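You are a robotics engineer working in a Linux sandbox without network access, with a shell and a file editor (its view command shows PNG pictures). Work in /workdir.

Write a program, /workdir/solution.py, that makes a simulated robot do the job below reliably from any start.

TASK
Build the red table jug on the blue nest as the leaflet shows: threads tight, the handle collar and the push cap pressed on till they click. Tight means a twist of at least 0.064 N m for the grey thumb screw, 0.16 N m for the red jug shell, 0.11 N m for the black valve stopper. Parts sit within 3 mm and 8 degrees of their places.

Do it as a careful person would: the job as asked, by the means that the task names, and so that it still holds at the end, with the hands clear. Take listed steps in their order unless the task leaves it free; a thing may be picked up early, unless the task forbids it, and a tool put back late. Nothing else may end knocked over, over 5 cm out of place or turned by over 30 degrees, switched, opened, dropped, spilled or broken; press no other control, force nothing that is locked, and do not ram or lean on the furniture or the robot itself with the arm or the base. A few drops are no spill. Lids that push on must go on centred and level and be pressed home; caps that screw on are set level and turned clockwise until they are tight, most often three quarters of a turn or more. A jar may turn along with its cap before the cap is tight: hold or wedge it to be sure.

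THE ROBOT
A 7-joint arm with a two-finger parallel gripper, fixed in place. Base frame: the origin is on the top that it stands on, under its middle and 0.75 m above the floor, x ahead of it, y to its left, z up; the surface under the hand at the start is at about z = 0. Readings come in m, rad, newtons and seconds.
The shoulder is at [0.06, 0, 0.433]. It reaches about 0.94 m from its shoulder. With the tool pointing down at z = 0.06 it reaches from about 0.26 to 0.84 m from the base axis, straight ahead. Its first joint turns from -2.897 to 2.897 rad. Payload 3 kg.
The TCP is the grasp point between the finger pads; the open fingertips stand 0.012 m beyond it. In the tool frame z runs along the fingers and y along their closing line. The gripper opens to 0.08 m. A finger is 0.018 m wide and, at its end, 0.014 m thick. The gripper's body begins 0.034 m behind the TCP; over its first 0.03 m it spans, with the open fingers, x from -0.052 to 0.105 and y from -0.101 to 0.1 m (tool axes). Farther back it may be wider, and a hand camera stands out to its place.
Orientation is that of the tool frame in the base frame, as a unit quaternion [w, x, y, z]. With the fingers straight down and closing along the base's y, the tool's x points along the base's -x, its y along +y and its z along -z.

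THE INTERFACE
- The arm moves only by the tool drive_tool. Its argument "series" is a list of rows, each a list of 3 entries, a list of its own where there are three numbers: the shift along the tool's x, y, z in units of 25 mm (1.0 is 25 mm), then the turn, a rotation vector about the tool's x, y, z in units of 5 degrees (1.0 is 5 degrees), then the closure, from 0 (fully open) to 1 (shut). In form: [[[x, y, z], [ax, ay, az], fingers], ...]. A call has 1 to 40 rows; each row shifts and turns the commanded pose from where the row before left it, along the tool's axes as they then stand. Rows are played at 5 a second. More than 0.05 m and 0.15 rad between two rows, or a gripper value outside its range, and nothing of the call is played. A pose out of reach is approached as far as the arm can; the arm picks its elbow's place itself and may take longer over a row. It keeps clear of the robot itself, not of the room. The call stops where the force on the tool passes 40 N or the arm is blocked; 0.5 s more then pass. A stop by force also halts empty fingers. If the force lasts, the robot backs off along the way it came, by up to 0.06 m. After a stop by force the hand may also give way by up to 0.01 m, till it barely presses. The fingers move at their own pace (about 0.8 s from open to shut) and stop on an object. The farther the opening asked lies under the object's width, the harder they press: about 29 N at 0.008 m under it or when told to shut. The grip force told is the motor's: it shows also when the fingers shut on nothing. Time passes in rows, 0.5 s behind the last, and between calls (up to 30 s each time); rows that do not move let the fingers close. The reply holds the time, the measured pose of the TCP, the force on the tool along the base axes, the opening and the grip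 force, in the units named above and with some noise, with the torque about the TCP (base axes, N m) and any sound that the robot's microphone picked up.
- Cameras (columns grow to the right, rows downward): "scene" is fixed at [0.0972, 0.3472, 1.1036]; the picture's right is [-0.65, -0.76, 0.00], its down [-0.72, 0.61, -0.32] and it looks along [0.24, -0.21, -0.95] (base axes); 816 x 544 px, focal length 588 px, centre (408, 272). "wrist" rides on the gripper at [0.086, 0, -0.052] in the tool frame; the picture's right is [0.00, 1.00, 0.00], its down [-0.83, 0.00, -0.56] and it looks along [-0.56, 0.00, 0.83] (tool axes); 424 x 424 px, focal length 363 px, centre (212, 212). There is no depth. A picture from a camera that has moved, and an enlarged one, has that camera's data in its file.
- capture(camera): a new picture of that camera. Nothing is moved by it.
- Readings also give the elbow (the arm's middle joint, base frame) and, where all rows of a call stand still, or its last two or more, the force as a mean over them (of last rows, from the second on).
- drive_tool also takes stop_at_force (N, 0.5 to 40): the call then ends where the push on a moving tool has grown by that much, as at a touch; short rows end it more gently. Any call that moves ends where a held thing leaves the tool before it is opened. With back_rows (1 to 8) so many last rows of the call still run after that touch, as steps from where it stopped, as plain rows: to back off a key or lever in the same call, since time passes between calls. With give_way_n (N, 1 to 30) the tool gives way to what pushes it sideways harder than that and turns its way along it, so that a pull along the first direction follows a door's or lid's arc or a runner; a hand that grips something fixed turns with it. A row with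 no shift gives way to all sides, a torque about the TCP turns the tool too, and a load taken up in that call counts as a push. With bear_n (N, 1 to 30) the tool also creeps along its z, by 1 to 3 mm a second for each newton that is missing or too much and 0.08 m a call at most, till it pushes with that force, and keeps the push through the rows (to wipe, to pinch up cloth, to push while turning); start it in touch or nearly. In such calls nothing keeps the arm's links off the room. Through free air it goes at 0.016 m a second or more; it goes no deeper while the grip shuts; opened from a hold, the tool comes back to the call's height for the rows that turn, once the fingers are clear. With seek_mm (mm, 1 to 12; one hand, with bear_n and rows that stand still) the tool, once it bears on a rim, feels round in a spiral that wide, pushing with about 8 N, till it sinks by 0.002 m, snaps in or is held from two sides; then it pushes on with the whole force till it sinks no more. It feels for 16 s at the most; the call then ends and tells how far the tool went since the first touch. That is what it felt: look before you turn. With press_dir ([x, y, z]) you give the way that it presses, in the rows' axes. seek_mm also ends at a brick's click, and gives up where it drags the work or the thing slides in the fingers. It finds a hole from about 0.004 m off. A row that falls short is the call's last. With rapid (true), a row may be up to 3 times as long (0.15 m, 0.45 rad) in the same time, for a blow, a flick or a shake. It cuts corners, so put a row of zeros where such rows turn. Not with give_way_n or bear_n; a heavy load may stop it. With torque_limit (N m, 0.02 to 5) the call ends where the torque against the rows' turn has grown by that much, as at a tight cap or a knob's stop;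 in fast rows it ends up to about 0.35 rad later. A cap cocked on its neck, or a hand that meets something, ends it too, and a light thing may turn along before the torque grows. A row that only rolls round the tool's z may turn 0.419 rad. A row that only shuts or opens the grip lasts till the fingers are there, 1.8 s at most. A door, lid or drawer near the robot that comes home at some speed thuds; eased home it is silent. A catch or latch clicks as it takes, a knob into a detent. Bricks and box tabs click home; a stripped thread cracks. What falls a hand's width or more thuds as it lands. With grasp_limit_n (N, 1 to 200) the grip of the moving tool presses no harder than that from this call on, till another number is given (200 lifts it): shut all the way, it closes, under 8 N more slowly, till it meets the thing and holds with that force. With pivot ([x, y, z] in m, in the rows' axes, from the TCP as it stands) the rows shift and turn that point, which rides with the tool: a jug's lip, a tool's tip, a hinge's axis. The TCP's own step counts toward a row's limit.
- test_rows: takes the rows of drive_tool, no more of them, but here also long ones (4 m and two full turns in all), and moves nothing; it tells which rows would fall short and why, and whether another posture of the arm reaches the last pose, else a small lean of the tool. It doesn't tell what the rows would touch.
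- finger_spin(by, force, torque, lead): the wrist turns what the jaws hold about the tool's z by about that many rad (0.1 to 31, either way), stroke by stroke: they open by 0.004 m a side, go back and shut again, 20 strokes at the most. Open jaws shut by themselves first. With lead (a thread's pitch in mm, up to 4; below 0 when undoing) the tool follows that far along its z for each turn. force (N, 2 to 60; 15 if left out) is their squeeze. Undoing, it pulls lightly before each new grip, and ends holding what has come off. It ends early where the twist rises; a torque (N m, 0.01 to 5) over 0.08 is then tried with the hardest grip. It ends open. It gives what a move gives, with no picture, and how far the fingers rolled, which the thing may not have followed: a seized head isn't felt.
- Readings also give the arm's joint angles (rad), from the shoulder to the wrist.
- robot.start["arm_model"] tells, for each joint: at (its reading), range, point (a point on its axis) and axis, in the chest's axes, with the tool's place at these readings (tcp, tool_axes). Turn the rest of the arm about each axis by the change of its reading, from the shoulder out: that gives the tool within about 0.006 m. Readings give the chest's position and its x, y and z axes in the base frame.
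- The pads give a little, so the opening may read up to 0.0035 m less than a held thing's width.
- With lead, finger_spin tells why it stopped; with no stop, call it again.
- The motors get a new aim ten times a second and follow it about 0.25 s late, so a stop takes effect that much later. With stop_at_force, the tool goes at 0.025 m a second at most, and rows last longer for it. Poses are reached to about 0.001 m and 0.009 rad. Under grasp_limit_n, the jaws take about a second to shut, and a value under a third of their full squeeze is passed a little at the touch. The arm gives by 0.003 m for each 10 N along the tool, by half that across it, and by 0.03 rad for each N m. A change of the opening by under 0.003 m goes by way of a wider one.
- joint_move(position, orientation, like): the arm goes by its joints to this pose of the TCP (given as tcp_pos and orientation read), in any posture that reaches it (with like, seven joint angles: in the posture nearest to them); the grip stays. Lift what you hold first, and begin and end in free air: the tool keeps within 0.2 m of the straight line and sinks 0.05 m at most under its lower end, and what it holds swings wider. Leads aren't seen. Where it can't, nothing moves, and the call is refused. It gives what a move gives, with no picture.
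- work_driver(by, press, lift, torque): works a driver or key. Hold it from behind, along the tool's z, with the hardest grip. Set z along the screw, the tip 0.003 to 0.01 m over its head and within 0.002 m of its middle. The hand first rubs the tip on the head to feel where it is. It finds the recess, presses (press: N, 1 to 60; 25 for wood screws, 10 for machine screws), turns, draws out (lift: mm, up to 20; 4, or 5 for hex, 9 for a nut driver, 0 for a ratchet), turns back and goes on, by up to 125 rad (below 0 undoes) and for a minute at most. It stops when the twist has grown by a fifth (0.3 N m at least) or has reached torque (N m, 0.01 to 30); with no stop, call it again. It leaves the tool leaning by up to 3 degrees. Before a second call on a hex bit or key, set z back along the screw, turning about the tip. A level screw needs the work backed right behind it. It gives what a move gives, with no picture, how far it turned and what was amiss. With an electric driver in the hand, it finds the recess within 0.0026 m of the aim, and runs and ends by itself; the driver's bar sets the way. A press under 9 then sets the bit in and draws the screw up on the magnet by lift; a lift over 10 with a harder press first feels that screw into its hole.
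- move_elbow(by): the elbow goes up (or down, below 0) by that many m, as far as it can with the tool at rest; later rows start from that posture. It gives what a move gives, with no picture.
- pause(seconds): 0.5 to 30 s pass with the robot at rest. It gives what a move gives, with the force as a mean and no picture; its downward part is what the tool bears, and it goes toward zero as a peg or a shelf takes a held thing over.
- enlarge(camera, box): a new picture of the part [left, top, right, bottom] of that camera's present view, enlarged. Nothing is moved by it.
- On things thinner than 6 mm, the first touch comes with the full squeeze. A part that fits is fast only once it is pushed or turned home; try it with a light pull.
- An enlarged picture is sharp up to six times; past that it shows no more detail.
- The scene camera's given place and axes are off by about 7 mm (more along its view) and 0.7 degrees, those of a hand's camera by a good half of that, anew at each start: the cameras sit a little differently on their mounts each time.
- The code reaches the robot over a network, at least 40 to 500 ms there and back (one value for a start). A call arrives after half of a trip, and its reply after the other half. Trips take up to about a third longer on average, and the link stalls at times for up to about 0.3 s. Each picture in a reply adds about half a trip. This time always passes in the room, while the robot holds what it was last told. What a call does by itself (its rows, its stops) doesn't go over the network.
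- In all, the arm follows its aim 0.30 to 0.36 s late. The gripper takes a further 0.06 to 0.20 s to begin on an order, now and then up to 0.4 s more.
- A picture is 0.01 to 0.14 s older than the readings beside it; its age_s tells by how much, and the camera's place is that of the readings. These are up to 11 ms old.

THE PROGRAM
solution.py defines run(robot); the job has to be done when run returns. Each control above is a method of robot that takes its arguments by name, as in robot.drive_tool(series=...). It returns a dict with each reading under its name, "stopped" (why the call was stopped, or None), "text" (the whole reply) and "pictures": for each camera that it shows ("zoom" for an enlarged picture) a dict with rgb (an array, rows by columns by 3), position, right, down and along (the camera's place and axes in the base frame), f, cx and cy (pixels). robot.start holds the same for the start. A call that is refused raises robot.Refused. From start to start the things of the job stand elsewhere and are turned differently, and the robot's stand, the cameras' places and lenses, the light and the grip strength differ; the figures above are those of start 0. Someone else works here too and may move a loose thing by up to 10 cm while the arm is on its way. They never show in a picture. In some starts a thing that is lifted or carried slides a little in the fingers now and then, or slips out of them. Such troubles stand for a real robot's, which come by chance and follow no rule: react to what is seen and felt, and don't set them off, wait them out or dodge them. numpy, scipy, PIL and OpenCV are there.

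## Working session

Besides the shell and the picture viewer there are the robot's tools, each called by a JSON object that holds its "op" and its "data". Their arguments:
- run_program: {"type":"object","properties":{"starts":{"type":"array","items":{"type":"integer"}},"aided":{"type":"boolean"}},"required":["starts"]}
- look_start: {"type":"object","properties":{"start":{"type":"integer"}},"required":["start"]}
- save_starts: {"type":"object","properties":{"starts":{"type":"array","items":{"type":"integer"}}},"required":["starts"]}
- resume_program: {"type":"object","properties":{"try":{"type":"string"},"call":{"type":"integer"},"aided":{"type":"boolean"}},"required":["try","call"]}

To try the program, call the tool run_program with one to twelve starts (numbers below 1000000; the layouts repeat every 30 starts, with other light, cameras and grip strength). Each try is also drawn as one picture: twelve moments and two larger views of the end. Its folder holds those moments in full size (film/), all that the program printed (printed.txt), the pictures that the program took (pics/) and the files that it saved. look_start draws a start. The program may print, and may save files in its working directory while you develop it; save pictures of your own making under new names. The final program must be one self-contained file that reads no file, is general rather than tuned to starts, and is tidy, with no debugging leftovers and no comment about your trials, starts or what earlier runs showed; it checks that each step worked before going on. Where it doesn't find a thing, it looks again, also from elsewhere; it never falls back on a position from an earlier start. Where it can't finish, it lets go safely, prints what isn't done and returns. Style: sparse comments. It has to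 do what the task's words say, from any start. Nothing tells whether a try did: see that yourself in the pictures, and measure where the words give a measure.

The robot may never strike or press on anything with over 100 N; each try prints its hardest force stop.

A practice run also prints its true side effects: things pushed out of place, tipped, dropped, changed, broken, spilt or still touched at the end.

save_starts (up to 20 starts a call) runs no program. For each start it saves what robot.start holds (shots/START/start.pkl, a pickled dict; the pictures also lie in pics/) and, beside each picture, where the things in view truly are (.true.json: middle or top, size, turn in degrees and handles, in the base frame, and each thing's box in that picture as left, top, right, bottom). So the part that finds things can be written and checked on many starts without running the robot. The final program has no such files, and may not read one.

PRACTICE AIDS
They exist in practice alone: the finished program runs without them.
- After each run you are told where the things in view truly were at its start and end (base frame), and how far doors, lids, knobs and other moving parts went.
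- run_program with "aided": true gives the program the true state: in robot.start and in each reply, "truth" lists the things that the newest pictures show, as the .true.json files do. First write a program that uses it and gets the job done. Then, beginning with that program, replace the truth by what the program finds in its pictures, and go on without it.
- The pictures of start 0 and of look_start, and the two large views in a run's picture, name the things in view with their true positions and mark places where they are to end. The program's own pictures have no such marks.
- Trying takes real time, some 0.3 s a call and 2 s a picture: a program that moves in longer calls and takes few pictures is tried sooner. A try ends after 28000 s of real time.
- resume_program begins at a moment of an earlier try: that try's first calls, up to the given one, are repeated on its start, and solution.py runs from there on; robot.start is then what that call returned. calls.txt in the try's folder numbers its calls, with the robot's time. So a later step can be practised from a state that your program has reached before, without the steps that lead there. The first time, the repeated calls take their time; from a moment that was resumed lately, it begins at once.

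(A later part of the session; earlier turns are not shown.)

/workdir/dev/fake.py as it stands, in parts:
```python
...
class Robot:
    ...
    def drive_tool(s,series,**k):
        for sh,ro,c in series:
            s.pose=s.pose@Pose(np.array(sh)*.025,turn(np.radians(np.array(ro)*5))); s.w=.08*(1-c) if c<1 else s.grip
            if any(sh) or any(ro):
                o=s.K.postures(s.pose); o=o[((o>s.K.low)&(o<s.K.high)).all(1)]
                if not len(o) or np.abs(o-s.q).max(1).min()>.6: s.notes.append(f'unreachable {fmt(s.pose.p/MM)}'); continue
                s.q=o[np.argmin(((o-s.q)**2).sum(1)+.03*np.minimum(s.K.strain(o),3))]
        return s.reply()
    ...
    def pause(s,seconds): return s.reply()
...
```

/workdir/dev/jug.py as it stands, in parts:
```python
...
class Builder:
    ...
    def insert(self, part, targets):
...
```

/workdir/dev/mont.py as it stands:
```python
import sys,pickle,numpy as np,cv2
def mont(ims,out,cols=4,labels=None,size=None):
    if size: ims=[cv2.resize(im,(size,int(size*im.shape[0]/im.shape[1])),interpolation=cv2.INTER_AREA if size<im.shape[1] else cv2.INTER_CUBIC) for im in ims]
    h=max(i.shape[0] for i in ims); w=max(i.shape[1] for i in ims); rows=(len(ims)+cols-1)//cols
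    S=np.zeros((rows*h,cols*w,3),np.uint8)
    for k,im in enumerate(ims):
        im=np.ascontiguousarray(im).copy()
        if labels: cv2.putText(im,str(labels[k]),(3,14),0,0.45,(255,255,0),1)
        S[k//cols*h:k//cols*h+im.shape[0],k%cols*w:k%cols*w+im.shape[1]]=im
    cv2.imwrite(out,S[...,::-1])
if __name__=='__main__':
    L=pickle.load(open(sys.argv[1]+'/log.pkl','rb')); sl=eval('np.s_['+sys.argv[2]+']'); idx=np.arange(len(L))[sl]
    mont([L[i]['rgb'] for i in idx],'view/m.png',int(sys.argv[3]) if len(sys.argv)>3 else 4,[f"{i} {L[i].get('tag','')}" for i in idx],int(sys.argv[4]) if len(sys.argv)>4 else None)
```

View /workdir/view/m.png

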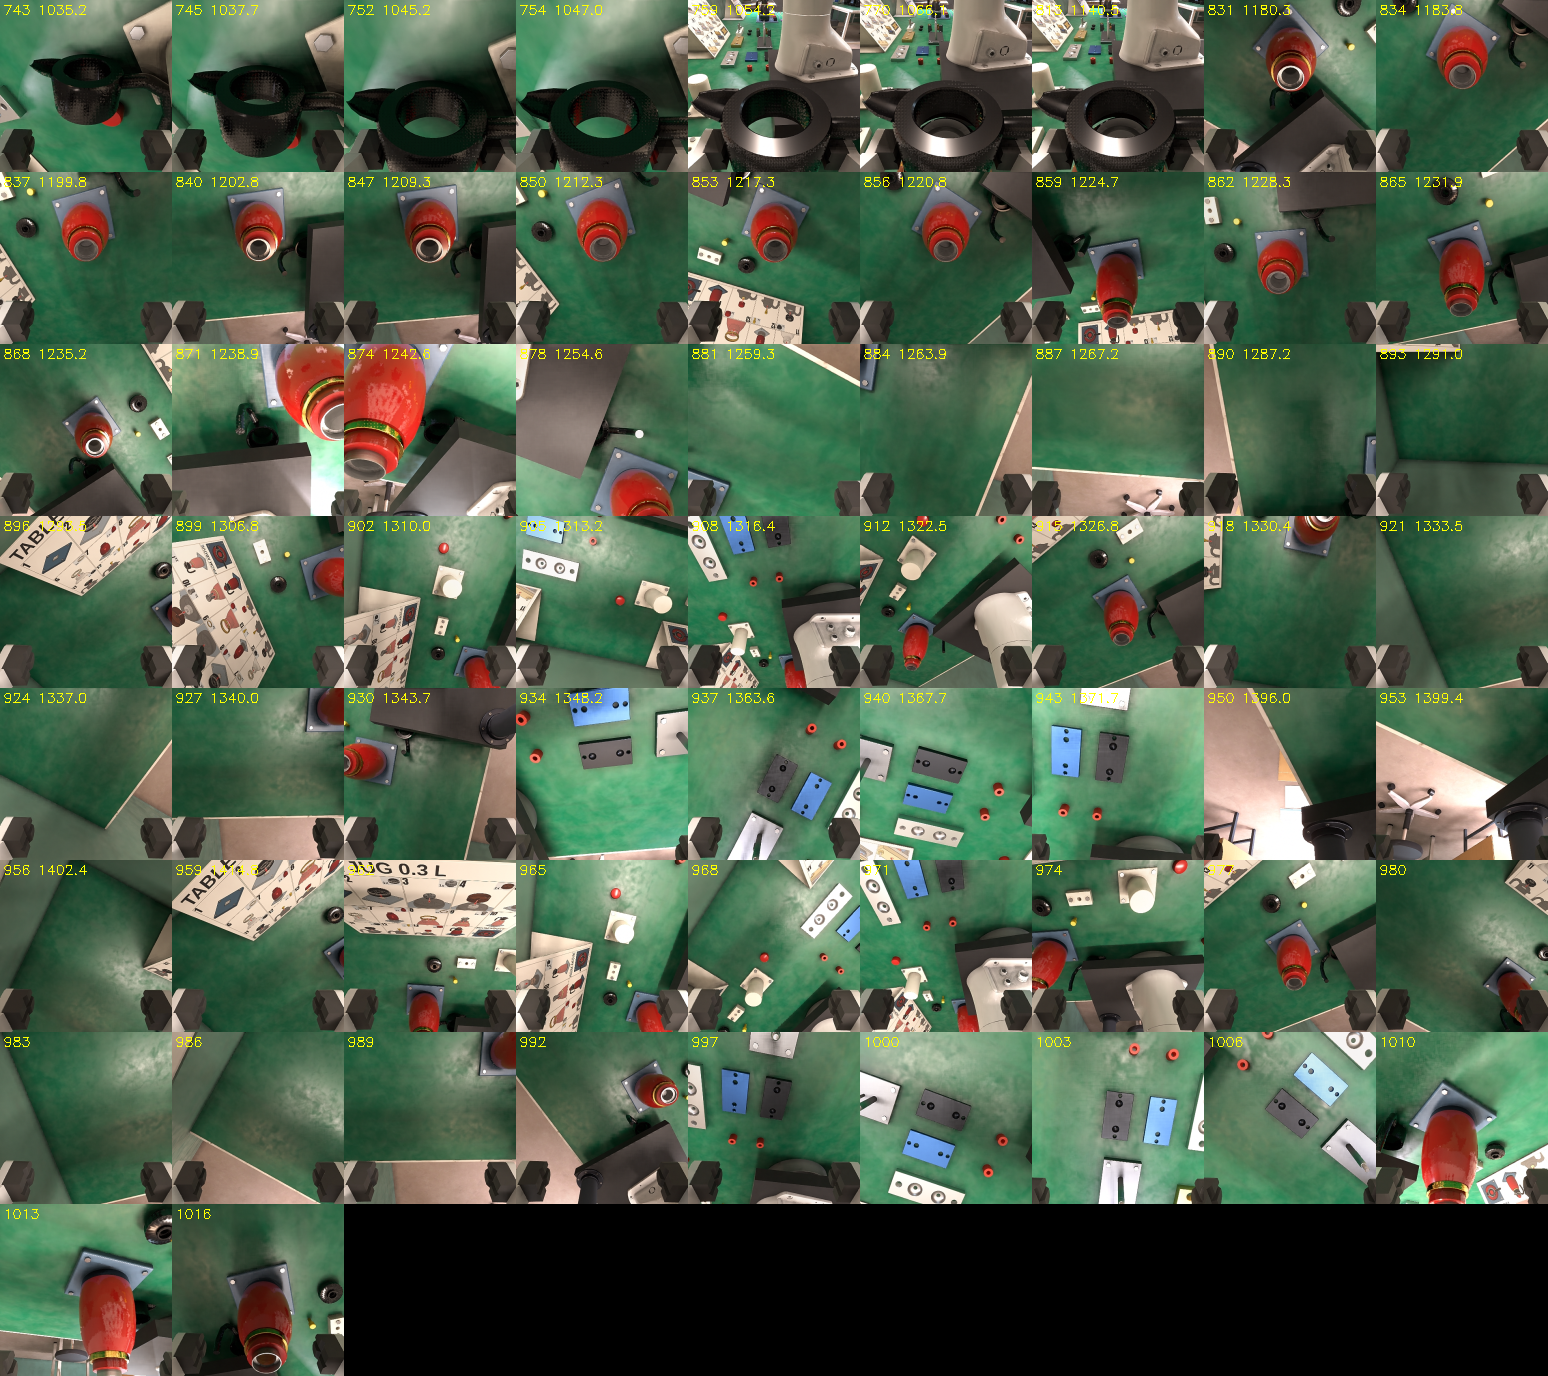

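```bash
cd /workdir && cat src/h_survey.py
```

```text
# ---------------------------------------------------------------- the bench

class Ground:
    """Where the views show the bare mat, on a plan round the nest."""

    def __init__(self, views, frame, cell, room):
        self.frame, self.cell, self.points = frame, cell, grid((0, 0), 0.81, cell, 0)
        self.mat, self.count, total = np.zeros((3, *self.points.shape[:2]), np.float32)
        for view in views:
            covered = np.zeros_like(view.clear)
            for name, (shape, pose) in room.things.items():
                if isinstance(name, Thing) or name in ("stand", "nest", "leaflet"):
                    cv2.fillConvexPoly(covered, cv2.convexHull(np.rint(view.project(pose @ shape.skin)).astype(np.int32)), 1)
            pixels = view.project(frame @ self.points)
            seen = view.shows(pixels) & (sample(cv2.dilate(covered, np.ones((9, 9))), pixels) == 0)
            fit = view.colour("mat", pixels) * seen
            self.mat, self.count, total = np.maximum(self.mat, fit), self.count + seen, total + fit
        self.share = total / np.maximum(self.count, 1)

    def leaflet(self):
        """The pose of the middle of the leaflet's front edge, beyond the nest, and how well its outline matches."""
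        taken, field = np.where(self.count > 0, 1 - self.mat, 0.5), grid((0, 0), 0.26, self.cell, 0)
        finds = []
        for yaw in (np.arange(4)[:, None] * TAU / 4 + np.radians(np.arange(-6, 7, 1.5))).ravel():
            if self.frame.p @ self.frame.R @ yawed(yaw)[:, 1] < 0:
                continue
            x, y, _ = np.moveaxis(field @ yawed(yaw), -1, 0)
            inside, ahead = (np.abs(x) < 0.21) & (y > 0) & (y < 0.12), (np.abs(x) < 0.21) & (y > -0.03) & (y < 0)
            beside = (np.abs(x) > 0.21) & (np.abs(x) < 0.25) & (y > 0) & (y < 0.06)
            scores = smeared(taken, np.float32(inside / inside.sum() - (ahead / ahead.sum() + beside / beside.sum()) / 2))
            x, y, _ = np.moveaxis(self.points @ yawed(yaw), -1, 0)
            scores[(y < 0.1) | (y > 0.45) | (np.abs(x) > 0.3)] = 0
            finds.append(Find(scores.max(), self.frame @ Pose(self.points[peak(scores)], yawed(yaw))))
        return best(finds)

    def squares(self, half):
        """The places that look most like a square plate of this size."""
        reach = np.abs(grid((0, 0), half + 0.015, self.cell, 0)).max(-1)
        inside, around = reach < half, reach > half + self.cell
        taken = np.where(self.count > 0, 1 - self.mat, 0.4)
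        scores = smeared(taken, (inside / inside.sum() - around / around.sum()).astype(np.float32))
        tops = (scores == ndimage.maximum_filter(scores, len(reach))) & (scores > 0.3)
        return leading([Find(score, self.frame @ Pose(point)) for score, point in zip(scores[tops], self.points[tops])], 4)

    def edge(self, axis, side):
        """Where the mat ends to one side of the nest, or else as far as it was seen."""
        places = side * np.moveaxis(self.points[..., axis], axis, 0)[::side, 0]
        seen = np.moveaxis((self.count > 0) & (np.abs(self.points[..., 1 - axis]) < 0.56), axis, 0)[::side]
        share = np.moveaxis(self.share, axis, 0)[::side]
        span = round(0.018 / self.cell)
        both = seen[:-span] & seen[span:]
        drops = ((share[:-span] - share[span:]) * both).sum(1) / np.maximum(both.sum(1), 0.15 / self.cell)
        drops = ndimage.uniform_filter1d(drops, span) * (places[:-span] > 0.28)
        if drops.max() > 0.2:
            return side * (places[drops.argmax()] + span * self.cell / 2)
        return side * places[(share * seen).sum(1) > 0.05 / self.cell].max()


class Survey:
    """Finds the nest, the bench's furniture and the parts."""
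    SURE = 0.93
    STANDING, ASKEW = np.array([4 * MM, 4 * MM, 0, 0, 0, 0]), np.array([3 * MM] * 3 + [0.07] * 3)

    def __init__(self, eyes):
        self.eyes, self.mover, self.arm, self.room = eyes, eyes.mover, eyes.arm, eyes.mover.room
        self.views = []
        self.nest = self.low = self.high = None

    def look_round(self):
        room, self.views = self.room, []
        room.forget()
        self.find_nest()
        self.calibrate(0.46, np.linspace(-1.8, 3.4, 7))
        self.map_bench()
        self.views += self.sweep(0)
        self.map_bench()
        room.floor = 0.15
        self.calibrate(0.25, (-1.2, 0.9, 3.0))
        self.map_bench()
        if not self.find_standing():
            room.floor = 0.28
            self.mover.rise(0.32)
            self.views += self.sweep(1)
            room.floor = 0.15
            self.find_standing()
        self.find_post()
        for part in STEPS:
            if part not in room.things and part is not COLLAR:
                self.hunt(part, self.standing(part, self.views, self.places()))
        self.find_collar()
        self.map_clutter()
        room.floor = 0.0

    def find_nest(self):
        """Finds the nest from high above, where nothing stands in the way."""
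        arm, eyes = self.arm, self.eyes
        views = [View(arm.robot.start["pictures"][camera]) for camera in ("scene", "wrist")]
        self.room.things["camera"] = Shape(Block((-60, -60, -60), (60, 60, 60), 30)), views[0].camera
        self.mover.rise(0.34)
        self.room.floor = 0.28
        for bearing in (None, 0.0, 0.9, -0.9, 1.7, -1.7):
            if bearing is not None:
                self.mover.travel(Pose(0.38 * spoke(np.array(bearing)) + 0.4 * UP, pointing(bearing, 0.2)))
                views = views[-4:] + [eyes.shoot(), eyes.scene()]
            near, score = spot_nest(views)
            if score > (0.8 if bearing is None else 0.55) and eyes.aim(near, 0.44, heading(near), 0.2):
                (self.nest, score), = match_nest([eyes.shoot()], near)
                log('nest', self.nest.p, score)  #D
                if score > 0.45:
                    return
        raise Trouble("the nest wasn't found")

    def calibrate(self, distance, sides):
        eyes = self.eyes
        for shift in (0, 0.4, -0.3):
            self.views += eyes.orbit(self.nest.p + 0.012 * UP, distance, np.array(sides) + shift, skip=("nest",))
            eyes.tint = np.median([view.balance[:2] for view in self.views], 0)
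            for view in self.views:
                view.balance[:2] = eyes.tint
            views = [view for view in self.views if view.shows(view.project(self.nest @ BOLTS)).all()]
            matches = [(view, pose) for view, (pose, score) in zip(views, match_nest(views, self.nest.p)) if score > 0.4]
            if len(matches) < 3:
                continue
            yaw = heading(self.nest.R[:, 0])
            nest = Pose(self.nest.p, yawed(yaw + wrap(heading(matches[0][1].R[:, 0]) - yaw, TAU / 4)))
            nest, correction, score = calibrate(views, nest, eyes.correction, matches)
            log('cal', len(views), len(matches), nest.p / MM, np.degrees(heading(nest.R[:, 0])), correction.p / MM, np.degrees(turn_of(correction.R)), score, reading_bias(self.views) / MM)  #D
            if score > 0.45:
                self.nest, eyes.correction, self.arm.bias = nest, correction, reading_bias(self.views)
                self.arm.note(self.arm.reply)
                for view in self.views:
                    view.camera = view.given @ correction
                return
        raise Trouble("the nest couldn't be measured")

    def map_bench(self):
        """The leaflet stands at the back; that tells the nest's right and left, and where to expect walls."""
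        things = self.room.things
        things.pop("leaflet", None)
        leaflet = Ground(self.views, self.nest, 6 * MM, self.room).leaflet()
        if leaflet.score < 0.4:
            raise Trouble("the leaflet wasn't found")
        quarters = np.round(heading(self.nest.R.T @ leaflet.pose.R[:, 0]) / (TAU / 4))
        self.nest = self.nest @ Pose(R=yawed(quarters * TAU / 4))
        things["nest"] = NEST, self.nest
        things["leaflet"] = LEAFLET, refit(self.views, SHEET, leaflet.pose, [10 * MM, 8 * MM, 0, 0, 0, 0.03])[0]
        ground = Ground(self.views, self.nest, 4.5 * MM, self.room)
        self.low, self.high = (np.array([ground.edge(axis, side) for axis in (0, 1)]) for side in (-1, 1))
        left, back = self.low[0] / MM + 5, self.high[1] / MM - 5
        things["walls"] = Shape(Block((-1500, back, 0), (1500, 1500, 1500)), Block((-1500, -1500, 0), (left, 1500, 1500))), self.nest
        log('bench', np.degrees(heading(self.nest.R[:, 0])), leaflet.score, self.nest.inverse() @ leaflet.pose.p / MM, self.low / MM, self.high / MM)  #D

    def sweep(self, phase):
        """Pictures of the whole bench."""
        views = []
        for i, y in enumerate((0.22, 0.02, -0.18)):
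            for j, x in enumerate(np.linspace(-0.42, 0.42, 5)[::(-1) ** i]):
                point = self.nest @ [x, y, 0.03]
                if np.linalg.norm(point) > 0.17 and self.eyes.aim(point, 0.45, heading(point) + 0.5 * (-1) ** (i + j + phase) + phase, 0.3):
                    views.append(self.eyes.shoot())
        return views

    def places(self, near=None, half=0.0):
        if near is not None:
            return grid(near, half, 3 * MM, 0)
        x, y = np.meshgrid(*[np.arange(max(a, -0.7), min(b, 0.7), 4 * MM) for a, b in zip(self.low, self.high)], indexing="ij")
        return self.nest @ np.stack([x, y, np.zeros_like(x)], -1)

    def vacant(self, thing, pose):
        """Whether no other known thing stands there."""
        return (all(np.linalg.norm((pose @ thing.shape.core - place @ shape.core)[:2]) > 0.9 * shape.solids[0].radius
                    for shape, place in self.room.near(pose.p * [1, 1, 0], thing, COLLAR))
                and self.room.distance(pose @ thing.shape.skin, (thing, "clutter", "tall", "nest")).min() > -6 * MM)

    def standing(self, thing, views, places):
        """Likely places where the thing stands upright, the best first."""
        shape, axes = thing.shape, self.nest.R
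        spots = [spot for spot in blobs(views, thing, places, True) if self.room.distance(spot[None] + 0.02 * UP, ("clutter", "tall")) > 0]
        finds = [Search(views, thing, spot + shape.core[2] * UP, 0.015).lying(axes) for spot in spots[:9]]
        finds = [find for find in finds if find.score > 0.25 and self.vacant(thing, find.pose)]
        finds = finds[:2] + leading(finds[2:], 2)
        return leading([confirm(views, thing, find, self.STANDING, self.room) for find in finds], 3)

    def spots(self, part, views, places):
        """The places where most of the part's colour lies."""
        return [spot for spot in blobs(views, part, places, False) if self.room.distance(spot[None] + 0.02 * UP, ("clutter", "tall")) > 0
                and self.vacant(part, Pose(spot + 0.5 * UP - part.shape.core))][:3]

    def fallen(self, part, views, spots, rests=None):
        """Likely poses of the part lying in any way near the spots, the best first."""
        finds = []
        for spot in spots:
            search = Search(views, part, spot + min(part.shape.high[1], part.top / 2) * UP, min(0.5 * part.shape.span, 0.03) + 0.006)
            finds += search.any_way(part.shape.rests if rests is None else rests)
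        return leading([confirm(views, part, find, self.ASKEW, self.room) for find in leading(finds, 4)], 3)

    def find_standing(self):
        """Finds the parts that stand upright on the mat; tells whether none is missing."""
        wanted = [part for part in STEPS if part is not COLLAR and part not in self.room.things]
        finds = [(find, part) for part in wanted for find in self.standing(part, self.views, self.places())]
        for find, part in sorted(finds, key=lambda pair: -pair[0].score):
            if find.score > self.SURE and part not in self.room.things and self.vacant(part, find.pose):
                self.accept(part, find)
        return all(part in self.room.things for part in wanted)

    def find_post(self):
        squares = Ground(self.views, self.nest, 3 * MM, self.room).squares(POST.shape.high[0])
        self.accept(POST, best(confirm(self.views, POST, find, self.STANDING, self.room) for find in squares))

    def find_collar(self):
        if POST in self.room.things:
            hung = self.room.pose(POST).raised(POST.shape.high[2] - COLLAR.shape.solids[0].section[4, 1])
            search = Search(self.views, COLLAR, hung.p, 0.02)
            find = best(search.match(pose, 3 * MM) for pose in turned(hung, 48))
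            log('hung', find.score)  #D
            if find.score > 0.3 and self.accept(COLLAR, confirm(self.close_views(COLLAR, find.pose), COLLAR, find, self.ASKEW, self.room)):
                return
        self.hunt(COLLAR, self.fallen(COLLAR, self.views, self.spots(COLLAR, self.views, self.places())))

    def accept(self, thing, find):
        log('accept', thing.name, find.score, find.pose and find.pose.p / MM, find.pose and find.pose.R[2])  #D
        if find.score > self.SURE:
            self.room.put(thing, find.pose)
        return find.score > self.SURE

    def close_views(self, thing, pose):
        return self.eyes.orbit(pose @ thing.shape.core, 0.3, (-1.3, 0.1, 1.5, 2.9), max(0.11, 3.4 * thing.shape.span), (thing, "clutter"))

    def hunt(self, part, finds):
        """Goes to look closely at the likeliest finds; tells whether the part was found."""
        tried = []
        for find in leading(finds, 5):
            spot = find.pose @ part.shape.core * [1, 1, 0]
            log('hunt', part.name, find.score, spot / MM)  #D
            if all(np.linalg.norm(spot - other) > part.shape.span / 2 for other in tried):
                tried.append(spot)
                if self.accept(part, self.examine(part, self.close_views(part, find.pose), spot)):
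                    return True
        return False

    def examine(self, part, views, spot):
        """The best pose for the part in close views of a spot."""
        found = best(self.fallen(part, views, [spot]))
        if part is not COLLAR:
            search = Search(views, part, spot + part.shape.core[2] * UP, 0.02)
            upright = confirm(views, part, search.lying(np.eye(3)), self.STANDING, self.room)
            log('examine', part.name, found.score, found.pose and found.pose.R[2], upright.score)  #D
            if upright.score > max(found.score - 0.1, self.SURE):
                return upright
        if found.score < self.SURE + 0.15:
            sides = [0.0] if part.shape.round else np.arange(8) * TAU / 8
            leaning = [turn([0, tilt, 0]) @ yawed(side) for tilt in (0.65, 1.3, 1.9, 2.5) for side in sides]
            found = best([found, *self.fallen(part, views, [spot], leaning)])
        return found

    def relocate(self, part, near):
        """Finds a part that was moved or dropped near a point, or else anywhere on the bench."""
        self.room.things.pop(part, None)
        self.mover.rise(0.21)
        self.room.floor = 0.15
        try:
            for attempt in range(3):
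                if attempt == 0 and near is not None:
                    views = self.eyes.orbit(near * [1, 1, 0], 0.4, (-1.0, 0.3, 1.6, 2.9), skip=list(self.room.things))
                    places = self.places(near, 0.2)
                else:
                    views, places = self.sweep(attempt), self.places()
                standing = self.standing(part, views, places) if views and part is not COLLAR else []
                if views and self.hunt(part, standing + self.fallen(part, views, self.spots(part, views, places))):
                    return
        finally:
            self.room.floor = 0.0
        raise Lost(f"the {part.name} wasn't found")

    def map_clutter(self):
        """Whatever else covers the mat: small things count as low, large ones and unseen ground as tall."""
        cell = 3 * MM
        ground = Ground(self.views, self.nest, cell, self.room)
        within = ((ground.points[..., :2] > self.low + 0.012) & (ground.points[..., :2] < self.high + [1, -0.012])).all(-1)
        taken = ndimage.binary_opening((ground.count > 0) & (ground.mat < 0.4) & within, np.ones((3, 3)))
        unseen = (ground.count == 0) & within
        unseen[unseen] = self.room.distance(self.nest @ ground.points[unseen], ("walls",), 0.1) > 0.06
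        tall = cv2.morphologyEx(np.uint8(taken | unseen), cv2.MORPH_OPEN, np.uint8(disc(0.045, cell) > 0)) > 0
        for name, cells, height in (("clutter", taken & (ground.count > 1), 0.024), ("tall", tall, 0.27)):
            if cells.any():
                self.room.things[name] = Shape(Heap(cells, cell, height)), self.nest
        self.ground = ground  #D
```

```bash
cd /workdir && cat dev/lg.sh; cat dev/spy.py | head -80; for r in runs/03[0-3]_start*; do n=$(awk '/===== handle collar/{f=1} /===== valve stopper/{f=0} f' $r/log.txt | grep -E "move |touch|TROUBLE" | awk '{ if ($0 ~ /touch/) printf "t"; else if ($0 ~ /rest_on_neck/) printf " R"; else if ($0 ~ /insert/) printf " I"; else if ($0 ~ /park/) printf " P"; else printf " !"}'); echo "$(basename $r) $n"; done
```

```text
#!/bin/bash
# lg.sh RUN from to [true]
grep -v -e ' aim out of' -e ' aim no free' -e ' stop stopped in row .*\(as was asked\|amount asked\)' runs/$1/log.txt | { [ -n "$4" ] && cat || grep -v ' true '; } | awk -v a=${2:-0} -v b=${3:-99999} '$1>=a && $1<=b' | sed -e 's/  */ /g' -e 's/\[ /[/g' -e 's/; the commanded pose.*one//' | cut -c1-${W:-150}
import sys,pickle,time,traceback,os,resource
sys.path.insert(0,'/workdir/dev')
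import numpy as np
np.set_printoptions(precision=2,suppress=True,linewidth=200)
def fmt(x):
    if isinstance(x,(float,np.floating)): return f'{x:.2f}'
    if isinstance(x,(list,tuple)): return '['+' '.join(fmt(y) for y in x)+']'
    return str(x)
class Spy:
    """Logs calls, stops and (when aided) the truth about the part in hand; the program itself never sees any of it."""
    def __init__(s,robot,jug):
        s.r=robot; s.log=[]; s.t0=time.time(); s.last=robot.start; s.n=0; s.f=open('log.txt','w',buffering=1); s.b=None; s.jug=jug; s.events=[]; s.limit=3200; s.nd=0; s.most=9
        jug.LOG[0]=s.say
    def dump(s,tag,*extra):
        if tag=='route':
            if s.b.moving is None or 'aim' in [f.name for f in traceback.extract_stack()]: return
            s.nd+=1
            if s.nd>6: return
        b=s.b; T={(k if isinstance(k,str) else 'T:'+k.name):(v[0] if k in('walls','clutter','tall','camera') else None,v[1]) for k,v in b.room.things.items()}
        pickle.dump(dict(things=T,floor=b.room.floor,pose=b.arm.pose,joints=b.arm.joints,width=b.arm.width,load=b.mover.load,nest=b.survey.nest,low=b.survey.low,high=b.survey.high,extra=extra,tint=b.eyes.tint),open(f'dump_{tag}_{s.n}.pkl','wb'))
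    def say(s,*a):
        if a[0]=='DUMP': return s.dump(*a[1:])
        line=' '.join(fmt(x) for x in a); s.f.write(f"{s.last['time']:.0f} #{s.n} {line}\n")
        if a[0] in('TROUBLE','TROUBLE again','SLID','REFUSED') or (a[0]=='HEARD' and a[1]!='snap'): s.events.append(f"{s.last['time']:.0f}:{line.replace('TROUBLE ','')[:48]}")
    def __getattr__(s,n):
        v=getattr(s.r,n)
        if n in('capture','enlarge'):
            def f(**k):
                r=v(**k); s.n+=1; T=r.pop('truth',None); p=s.b and s.b.moving
                s.log.append(dict(n=s.n,cam=k['camera'],kind=n,truth=T,time=s.last['time'],width=s.last['grip_width'],tcp=s.last['tcp_pos'],quat=s.last['orientation'],part=p and p.name,cor=s.b and (s.b.eyes.correction.p,s.b.eyes.correction.R)))
                for t in T or ():
                    if p and t['name'].endswith(p.name): s.say('   true',np.array(t['centre'])*1000,t['yaw'],t['tilt'],np.array(t['foot_top_z'])*1000,'tcp',np.array(s.last['tcp_pos'])*1000)
                return r
            return f
        if n in('drive_tool','joint_move','pause'):
            def f(**k):
                try: s.last=v(**k)
                except s.r.Refused as e: s.n+=1; s.say('REFUSED',n,e,s.last['joint angles'],k if n=='joint_move' else ''); raise
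                s.n+=1; r=s.last; r.pop('truth',None)
                if r['time']>s.limit or sum('SLID' not in e and 'HEARD' not in e for e in s.events)>s.most: raise RuntimeError('dev limit')
                if r['stopped']: s.say('   stop',r['stopped'][:110],r['wrist_force'])
                if r.get('heard'): s.say('HEARD',r['heard'])
                for key in r:
                    if 'short' in key or 'fell' in key: s.say('   ',key,r[key])
                if 'short' in r['text']: s.say('   short',[l for l in r['text'].split('\n') if 'short' in l][0][:200])
                return r
            return f
        return v
def go(robot,jug,body=None):
    s=Spy(robot,jug); init=jug.Builder.__init__
    def hook(self,r): init(self,r); s.b=self
    jug.Builder.__init__=hook
    try: (body or jug.run)(s)
    except Exception: s.say(traceback.format_exc()); print(traceback.format_exc()[-500:])
    finally:
        pickle.dump(s.log,open('log.pkl','wb'))
        print(f"sim {s.last['time']:.0f} real {time.time()-s.t0:.0f} cpu {time.process_time():.0f} mem {resource.getrusage(0).ru_maxrss//1000}",s.events[:6])
030_start130  Rtttttttttttttttttttttttttt !tttttttttttttttttttttttttt ! Ittttt
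031_start151  R ! R ! R ! R ! Rtttttttttttttttttttttttttt !tttttttttttttttttttttttttt ! Itt
031_start152  Itt
031_start154  Rtt It
031_start156  Rt It
031_start159 
031_start162  Rttttttttttttt It
031_start163  R ! R ! R !ttt It
031_start165  P Rt It
031_start169  Rtttttttttttttttttttttt Itt
031_start172  Itttt
031_start177 
033_start181  Rtt It
033_start189  P Rt It
033_start191  I ! Rt Itt
033_start194  Itttt
033_start196  Rt It
033_start199  Rtt Itt
033_start200  Rttt Itt
033_start201  R ! Rt It
033_start204  Rt It
033_start205  R !t It
033_start207  R !tt It
```

```bash
cd /workdir && cat src/i_grasp.py
```

```text
# ---------------------------------------------------------------- choosing a hold

@dataclass
class Hold:
    """The tool's pose in a part's frame, the spot that is pinched, its width, the room left beside it,
    and how far the closing fingers sweep the part along to their middle."""
    tool: Pose
    spot: np.ndarray
    width: float
    gap: float = 6 * MM
    sweep: float = 0.0

    @property
    def opening(self):
        return min(self.width + 2 * (self.gap + abs(self.sweep)), 0.08)

    @property
    def stance(self):
        """The tool's pose before the fingers close."""
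        return self.tool @ Pose([0, self.sweep, 0])

    @property
    def kind(self):
        """What the hold has in common with those turned about the part's axis."""
        return tuple(np.round([*self.tool.R[2], *(self.tool.inverse() @ self.spot), self.spot[2]], 4))


@dataclass
class Stroke:
    """A clockwise turn of the hand about the upright through a point, from a first pose."""
    axis: np.ndarray
    tool: Pose
    angle: float

    def step(self, angle):
        """The shift and the turn, in the tool's axes, that go on by an angle."""
        step = self.tool.inverse() @ Pose(self.axis, yawed(-angle)) @ self.tool.shifted(-self.axis)
        return step.p, turn_of(step.R)

    def done(self, pose):
        return (heading(self.tool.R[:, 1]) - heading(pose.R[:, 1]) + 1) % TAU - 1


@cache
def pinch_table(part, fineness):
    """Every way to pinch the part: tool axes, TCP, spot, width, cost and sweep."""
    leans = rolls(np.arange(32 * fineness) * TAU / (32 * fineness), 1)
    turns = np.vstack([pointing(yaw) @ leans for yaw in np.arange(36 * fineness) * TAU / (36 * fineness)])
    rows = []
    for frame, width, depth, cost in part.pinches:
        for aside, beyond, extra in ((0, depth, 0), (5 * MM, 9 * MM, 0.25), (-5 * MM, 9 * MM, 0.25), (0, 8.9 * MM, 0.15)):
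            for side in (0, -1, 1) if part in SQUAT else (0,):
                axes, each = frame.R @ turns, np.ones(len(turns))
                rows.append((axes, frame.p - axes @ [aside, 0, beyond], np.outer(each, frame.p), each * width,
                             each * (cost + extra + 1.2 * abs(side)), each * side * (0.04 - width / 2 - 4 * MM)))
    return joined(rows)


def slant_of(axes):
    return np.arccos(np.clip(-axes[..., 2, 2], -1, 1))


def crowding(clearance):
    """The cost of passing things this closely."""
    return np.interp(clearance, np.array([1.5, 3, 6, 14]) * MM, (1.5, 0.7, 0.3, 0)) if clearance > 1.5 * MM else np.inf


class Planner:
    BACK, LIFT = 50 * MM, 22 * MM

    def __init__(self, mover):
        self.mover, self.room = mover, mover.room
        self.extremes = hand(0.06)[spatial.ConvexHull(hand(0.06)).vertices]
        self.reset()

    def reset(self):
        """shunned: the tool's axes in holds that failed. choosy: whether the collar's handle, on which it swings, is no hold for fitting it."""
        self.shunned, self.fineness, self.choosy = [], 1, True

    def candidates(self, part, pose, end, steepest):
        """Holds that keep the palm clear and leave the hand no more slanted than that at the end, by rising cost."""
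        axes, points, spots, widths, costs, sweeps = pinch_table(part, self.fineness)
        turns = pose.R @ axes
        slants, last, stances = slant_of(turns), slant_of(end.R @ axes), pose @ points + sweeps[:, None] * turns[..., 1]
        costs = costs + 0.6 * slants + 0.8 * last + 1.5 * np.abs(turns[:, 2, 1])
        for failed in self.shunned:
            costs += np.interp((turns * failed).sum((1, 2)), (2.3, 2.9), (0, 1.2))
        standing, lying = pose.p[2] == 0 and pose.tilt < 0.01, min(pose.tilt, end.tilt) > 1
        usable = np.flatnonzero((slants < 1.35) & (last < steepest) & ((sweeps == 0) | standing) & ((widths <= part.width) | lying))
        usable = usable[stances[usable, 2] + (turns[usable, 2] @ self.extremes.T).min(1) > self.room.floor + MM]
        corners = self.extremes[self.extremes[:, 2] < -0.036]
        for batch in np.array_split(usable[np.argsort(costs[usable])], len(usable) // 300 + 1) if len(usable) else ():
            clearance = self.room.distance(stances[batch, None] + corners @ turns[batch].transpose(0, 2, 1), (part,), 2 * MM)
            for i in batch[clearance.min(1) > 1.5 * MM]:
                yield costs[i], Hold(Pose(points[i], axes[i]), spots[i], widths[i], 4 * MM, sweeps[i])

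    def picks(self, part, pose, end, steepest, wanted):
        """The wanted holds that the hand can take, by rising cost."""
        waiting = []
        for i, (cost, hold) in zip(range(2000), self.candidates(part, pose, end, steepest)):
            while waiting and waiting[0][0] <= cost + 0.1:
                yield heapq.heappop(waiting)[::2]
            if wanted(hold) and self.mover.kinematics.roomy(pose @ hold.stance):
                holds = [hold] if hold.sweep else [replace(hold, gap=gap) for gap in (6 * MM, 3 * MM)]
                extra, hold = min((self.squeeze(part, pose, hold) for hold in holds), key=lambda pair: pair[0])
                joints = self.reach(pose @ hold.stance) if extra < np.inf else None
                if joints is not None:
                    heapq.heappush(waiting, (cost + extra + self.mover.kinematics.strain(joints), i, hold))
        while waiting:
            yield heapq.heappop(waiting)[::2]

    def squeeze(self, part, pose, hold):
        """The cost of the narrows that the open hand passes on its way to the hold."""
        way = spread([hold.stance.backed(share * self.BACK) for share in (0, 0.3, 0.6, 1)], hand(hold.opening))
        if part.shape.distance(way[:3]).min() < 1.6 * MM:
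            return np.inf, hold
        cost = 0.35 * (hold.gap < 4 * MM)
        if part is COLLAR and hold.width == part.width:
            # Let go, it sinks a little, and mustn't then hang on the fingers.
            cost += np.interp(SNAGS.distance(way[:3] + 4 * MM * UP).min(), (0, 4 * MM), (1.2, 0))
        way = np.r_[pose @ way, pose.raised(self.LIFT) @ way[:1]]
        return cost + crowding(self.room.distance(way, (part,)).min()), hold

    def reach(self, tool):
        """Joint angles for the pose from which the hand advances to this one."""
        joints = self.mover.posture(tool)
        return None if joints is None else self.mover.onward(tool.backed(self.BACK), joints)

    def landing(self, part, hold, targets, height, grace=0.0):
        """The cost of the best target for a part held so that comes down from a height, the target, and the joint angles above it.
        The grace is how much nearer than planned the hand may pass things."""
        mover, opened, options = self.mover, hand(hold.width + 7 * MM), [(np.inf, -1, None, None)]
        for i, target in enumerate(targets):
            tool = target @ hold.tool
            if all(mover.kinematics.roomy(tool.raised(rise)) for rise in np.linspace(0, max(height + 12 * MM, 35 * MM), 4)):
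                way = [tool.raised(2.5 * MM + DROPS.get(part, 0)), tool.raised(20 * MM), tool.backed(15 * MM), tool.backed(40 * MM)]
                clearance = self.room.clearance(spread(way, opened), (part,)) + grace
                cost = crowding(clearance[0]) + crowding(clearance[1:].min())
                if part is COLLAR and self.room.distance(tool.raised(MM) @ fingers(hold.width - 2 * MM), (part,)).min() + grace < 2 * MM:
                    continue
                joints = mover.posture(tool) if cost < min(options)[0] else None
                over = None if joints is None else mover.onward(tool.raised(height + 12 * MM), joints)
                if over is not None:
                    cost += mover.kinematics.strain(np.array([joints, over])).max() + 0.02 * np.abs(over - mover.arm.joints).sum()
                    options.append((cost, i, target, over))
        cost, _, target, joints = min(options)
        return cost, target, joints

    def plan(self, part, pose, targets, steepest):
        """A hold that serves both to pick the part up and to set it down at one of the targets, or None."""
        fitting = targets[0].p[2] > 0.1 or part is SHELL
        height = part.entry + 4 * MM if fitting else 16 * MM
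        tries, patience = collections.Counter(), 2 if part.shape.round and len(targets) > 4 else 36
        least, chosen = np.inf, None

        def wanted(hold):
            return tries[hold.kind] < patience and (hold.width == part.width or not (fitting and self.choosy))

        for cost, hold in self.picks(part, pose, targets[0], steepest, wanted):
            if cost + 0.5 > least or tries.total() > (120 if chosen is None else 40):
                break
            if wanted(hold):
                tries[hold.kind] += 1
                cost += self.landing(part, hold, targets, height)[0]
                if cost < least:
                    least, chosen = cost, hold
        return chosen

    def stroke(self, part):
        """The widest free stroke for screwing the part down, or None. The hand leans only if it must."""
        spot = self.room.pose(part) @ (UP * part.spot) * [1, 1, 0] + UP * (part.seat + part.spot)
        jug, step = [thing for thing in STEPS if self.room.in_jug(thing)], 0.07
        outline, found = np.vstack([hand(part.width + 9 * MM), PALM + 7 * MM * UP]), Stroke(spot, None, 0.5)
        for lean in (0, 0.25, 0.4, 0.55):
            aside = 5 * MM * (lean > 0)
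            depth = 12 * MM - (12 * MM - part.depth - (9 * MM - aside) * np.sin(lean)) / np.cos(lean)
            poses = [Pose(spot, pointing(heading(spot) + angle, lean)) @ Pose([aside, 0, -depth]) for angle in np.arange(3.15, -1.6, -step)]
            free = self.room.distance(spread(poses, outline), jug).min(1) > 7 * MM
            for i in np.flatnonzero(free):
                joints = self.mover.posture(poses[i])
                free[i] = joints is not None and abs(joints[2]) < 0.5 and self.mover.kinematics.roomy(poses[i].raised(0.035))
            for run, in ndimage.find_objects(ndimage.label(free)[0]):
                angle = min((run.stop - run.start - 3) * step, 4.3)
                if angle > found.angle:
                    found = Stroke(spot, poses[run.start], angle)
            if found.angle > 1.3:
                break
        return found if found.tool else None

    def poke(self, part):
        """The tool's pose with the fingertips on the middle of the part's top."""
        top = self.room.pose(part) @ (UP * part.top)
        for lean, swing in itertools.product((0, 0.2, 0.35, 0.5), (0, 0.5, -0.5, 1, -1, 1.5, 2, 2.5)):
            tool = Pose(top, pointing(heading(top) + swing, lean)) @ Pose([7 * MM * (lean > 0), 0, -12 * MM])
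            if (self.room.distance(tool @ hand(part.width), (part,)).min() > 5 * MM
                    and self.mover.posture(tool) is not None and self.mover.posture(tool.raised(0.03)) is not None):
                return tool
        raise NoWay(f"no room to press the {part.name}")
```

```bash
cd /workdir && for n in 752 754 759 770 813; do cat runs/036_start216/pics/${n}_wrist.json | cut -c1-160; echo; done; ls runs/036_start216/film; awk '$2>1030 && $2<1135' runs/036_start216/calls.txt | awk '{printf "%s:%s:%s ", $1,$2,substr($4,1,3)}'; python3 - <<'E'
import cv2,sys
sys.path.insert(0,'dev')
from mont import mont
F=[f'runs/036_start216/pics/{n}_wrist.png' for n in (754,759,770,813)]+[f'runs/036_start214/pics/{n}_wrist.png' for n in (810,815,830,973)]
mont([cv2.imread(f)[...,::-1].copy() for f in F],'view/m.png',4,[f[-13:-10] for f in F],400)
E
```

```text
{"position": [0.2648, 0.0221, 0.0886], "right": [0.4963, 0.7919, -0.3557], "down": [0.811, -0.2767, 0.5155], "along": [0.3098, -0.5443, -0.7796], "f": 362.8, "c

{"position": [0.2647, 0.0213, 0.109], "right": [0.4949, 0.7905, -0.361], "down": [0.8128, -0.2742, 0.5139], "along": [0.3072, -0.5477, -0.7782], "f": 362.8, "cx

{"position": [0.1593, 0.3802, 0.2944], "right": [-0.9978, 0.0676, 0.0035], "down": [0.0346, 0.5553, -0.831], "along": [-0.0581, -0.8289, -0.5564], "f": 362.8, "

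{"position": [0.1568, 0.3803, 0.2655], "right": [-0.9978, 0.0673, 0.0023], "down": [0.0356, 0.5559, -0.8304], "along": [-0.0572, -0.8285, -0.5571], "f": 362.8, 

{"position": [0.1605, 0.3794, 0.2653], "right": [-0.9977, 0.0682, 0.0075], "down": [0.032, 0.5603, -0.8276], "along": [-0.0607, -0.8254, -0.5612], "f": 362.8, "

00_0s.png
01_48s.png
02_90s.png
03_180s.png
04_251s.png
05_344s.png
06_473s.png
07_647s.png
08_844s.png
09_1040s.png
10_1221s.png
11_1416s.png
738:1030.5:pau 739:1031.5:pau 740:1032.5:dri 741:1033.3:dri 742:1034.2:dri 743:1035.2:dri 744:1036.1:dri 745:1037.7:dri 746:1039.2:dri 747:1040.3:pau 748:1041.4:pau 749:1042.5:pau 750:1043.4:dri 751:1044.3:dri 752:1045.2:dri 753:1046.1:dri 754:1047.0:dri 755:1049.0:dri 756:1050.5:dri 757:1051.8:dri 758:1053.3:dri 759:1054.2:dri 760:1054.3:cap 761:1055.5:dri 762:1056.5:dri 763:1057.4:dri 764:1058.3:dri 765:1059.5:dri 766:1061.0:dri 767:1061.9:dri 768:1062.8:dri 769:1063.7:dri 770:1066.1:dri 771:1067.6:dri 772:1070.2:dri 773:1071.3:dri 774:1072.6:dri 775:1073.8:dri 776:1078.0:joi 777:1078.9:dri 778:1079.0:cap 779:1082.3:joi 780:1083.2:dri 781:1083.3:cap 782:1086.7:joi 783:1087.6:dri 784:1087.7:cap 785:1090.8:joi 786:1091.7:dri 787:1091.8:cap 788:1099.1:pau 789:1100.5:dri 790:1102.5:pau 791:1103.7:joi 792:1104.6:dri 793:1104.7:cap 794:1107.9:joi 795:1108.8:dri 796:1108.8:cap 797:1112.5:joi 798:1113.4:dri 799:1113.5:cap 800:1116.5:joi 801:1117.5:dri 802:1117.5:cap 803:1127.9:joi 804:1128.8:dri 805:1128.9:cap 806:1132.5:joi 807:1133.4:dri 808:1133.5:cap 
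```

View /workdir/view/m.png

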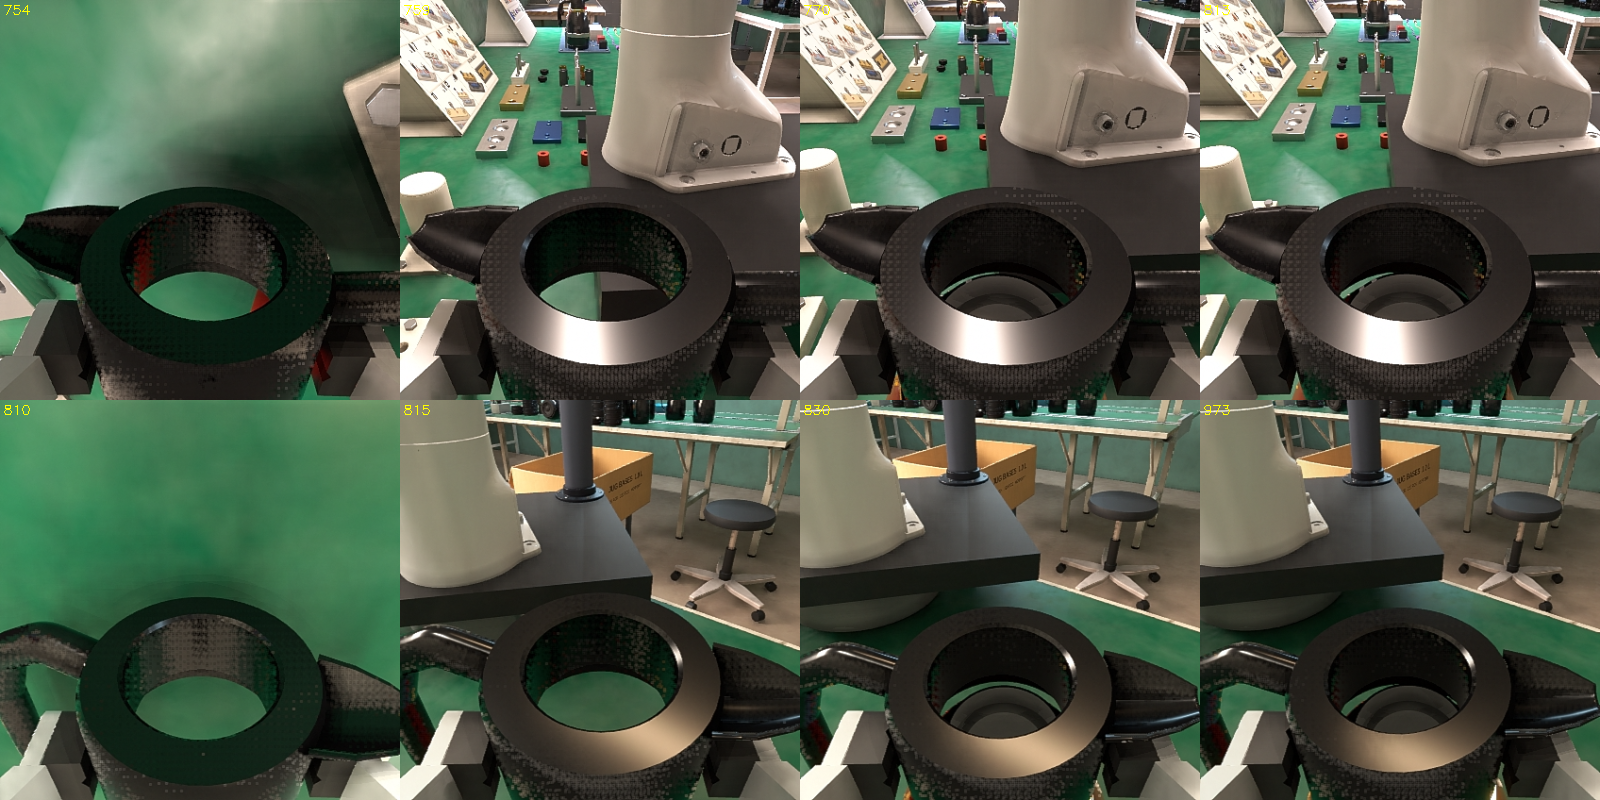

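```bash
cd /workdir && cat > solution.py <<'E'
import numpy as np
def run(robot):
    def show(tag, r):
        p = robot.capture(camera="wrist"); q = robot.capture(camera="scene")
        T = [t for t in (p.get("truth") or []) + (q.get("truth") or []) if "collar" in t["name"]][:1]
        print(tag, r["time"], np.round(r["tcp_pos"], 4), r["wrist_force"], r["grip_width"], r.get("heard"), [(t["centre"], t["yaw"], t["tilt"], t["foot_top_z"]) for t in T])
    z = [0, 0, 0]
    show("start", robot.pause(seconds=0.5))
    c = 1 - 71 / 80
    show("open", robot.drive_tool(series=[[z, z, c]]))
    show("back", robot.drive_tool(series=[[[0, 0, -35 / 75], z, c]] * 3))
E
```

```text
(no output)
```

{"op": "resume_program", "data": {"try": "036_start216", "call": 772, "aided": true}}

```text
start 216: the program ran to its end; ended at 1074 s after 9 calls; force stops 0; side effects: tj collar is still touched; picture: runs/037_start216/film.png
truly, at the start (base frame, m): black jug foot middle [0.033, 0.527, 0.013], turned -65.0 degrees; brown rubber cushion middle [0.122, 0.762, 0.01], turned 62.0 degrees; wide glass liner middle [0.278, 0.407, 0.056], turned 116.0 degrees; white neck gasket middle [0.027, 0.38, 0.006], turned -63.0 degrees; gold trim ring middle [0.212, 0.155, 0.005], turned -87.0 degrees; steel tea strainer middle [0.18, 0.438, 0.023], turned 123.0 degrees; yellow valve pin middle [0.253, 0.225, 0.015], turned -23.0 degrees; grey thumb screw middle [0.179, 0.574, 0.013], turned -59.0 degrees; red jug shell middle [0.285, 0.547, 0.072], turned 176.0 degrees; black handle collar middle [0.359, -0.041, 0.025], turned -123.0 degrees; black valve stopper middle [0.301, 0.298, 0.014], turned -11.0 degrees; red push cap middle [0.368, -0.043, 0.009],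 turned -154.0 degrees; jug leaflet middle [0.491, 0.329, 0.133], turned -88.0 degrees
truly, at the end (base frame, m): black jug foot middle [0.154, 0.32, 0.027], turned 178.0 degrees; gold trim ring middle [0.148, 0.323, 0.155], turned -25.0 degrees; steel tea strainer middle [0.148, 0.324, 0.159], turned 94.0 degrees; yellow valve pin middle [0.253, 0.225, 0.015], turned -23.0 degrees; red jug shell middle [0.151, 0.322, 0.102], turned -148.0 degrees; black handle collar middle [0.134, 0.336, 0.143], turned -42.0 degrees; red push cap middle [0.368, -0.043, 0.009], turned -154.0 degrees; jug leaflet middle [0.491, 0.329, 0.133], turned -88.0 degrees
start 1071.2 [0.1544 0.3311 0.1703] [0.9, -0.5, -0.2] 0.0576 None [([0.136, 0.325, 0.143], -14.0, 1, [0.086, 0.199])]
open 1072.6 [0.1543 0.3311 0.1702] [0.5, 0.1, -0.2] 0.0711 None [([0.137, 0.324, 0.141], -12.0, 0, [0.084, 0.197])]
back 1074.2 [0.1575 0.3652 0.1706] [0.4, 0.5, -0.7] 0.071 None [([0.134, 0.336, 0.143], -42.0, 2, [0.086, 0.201])]
```

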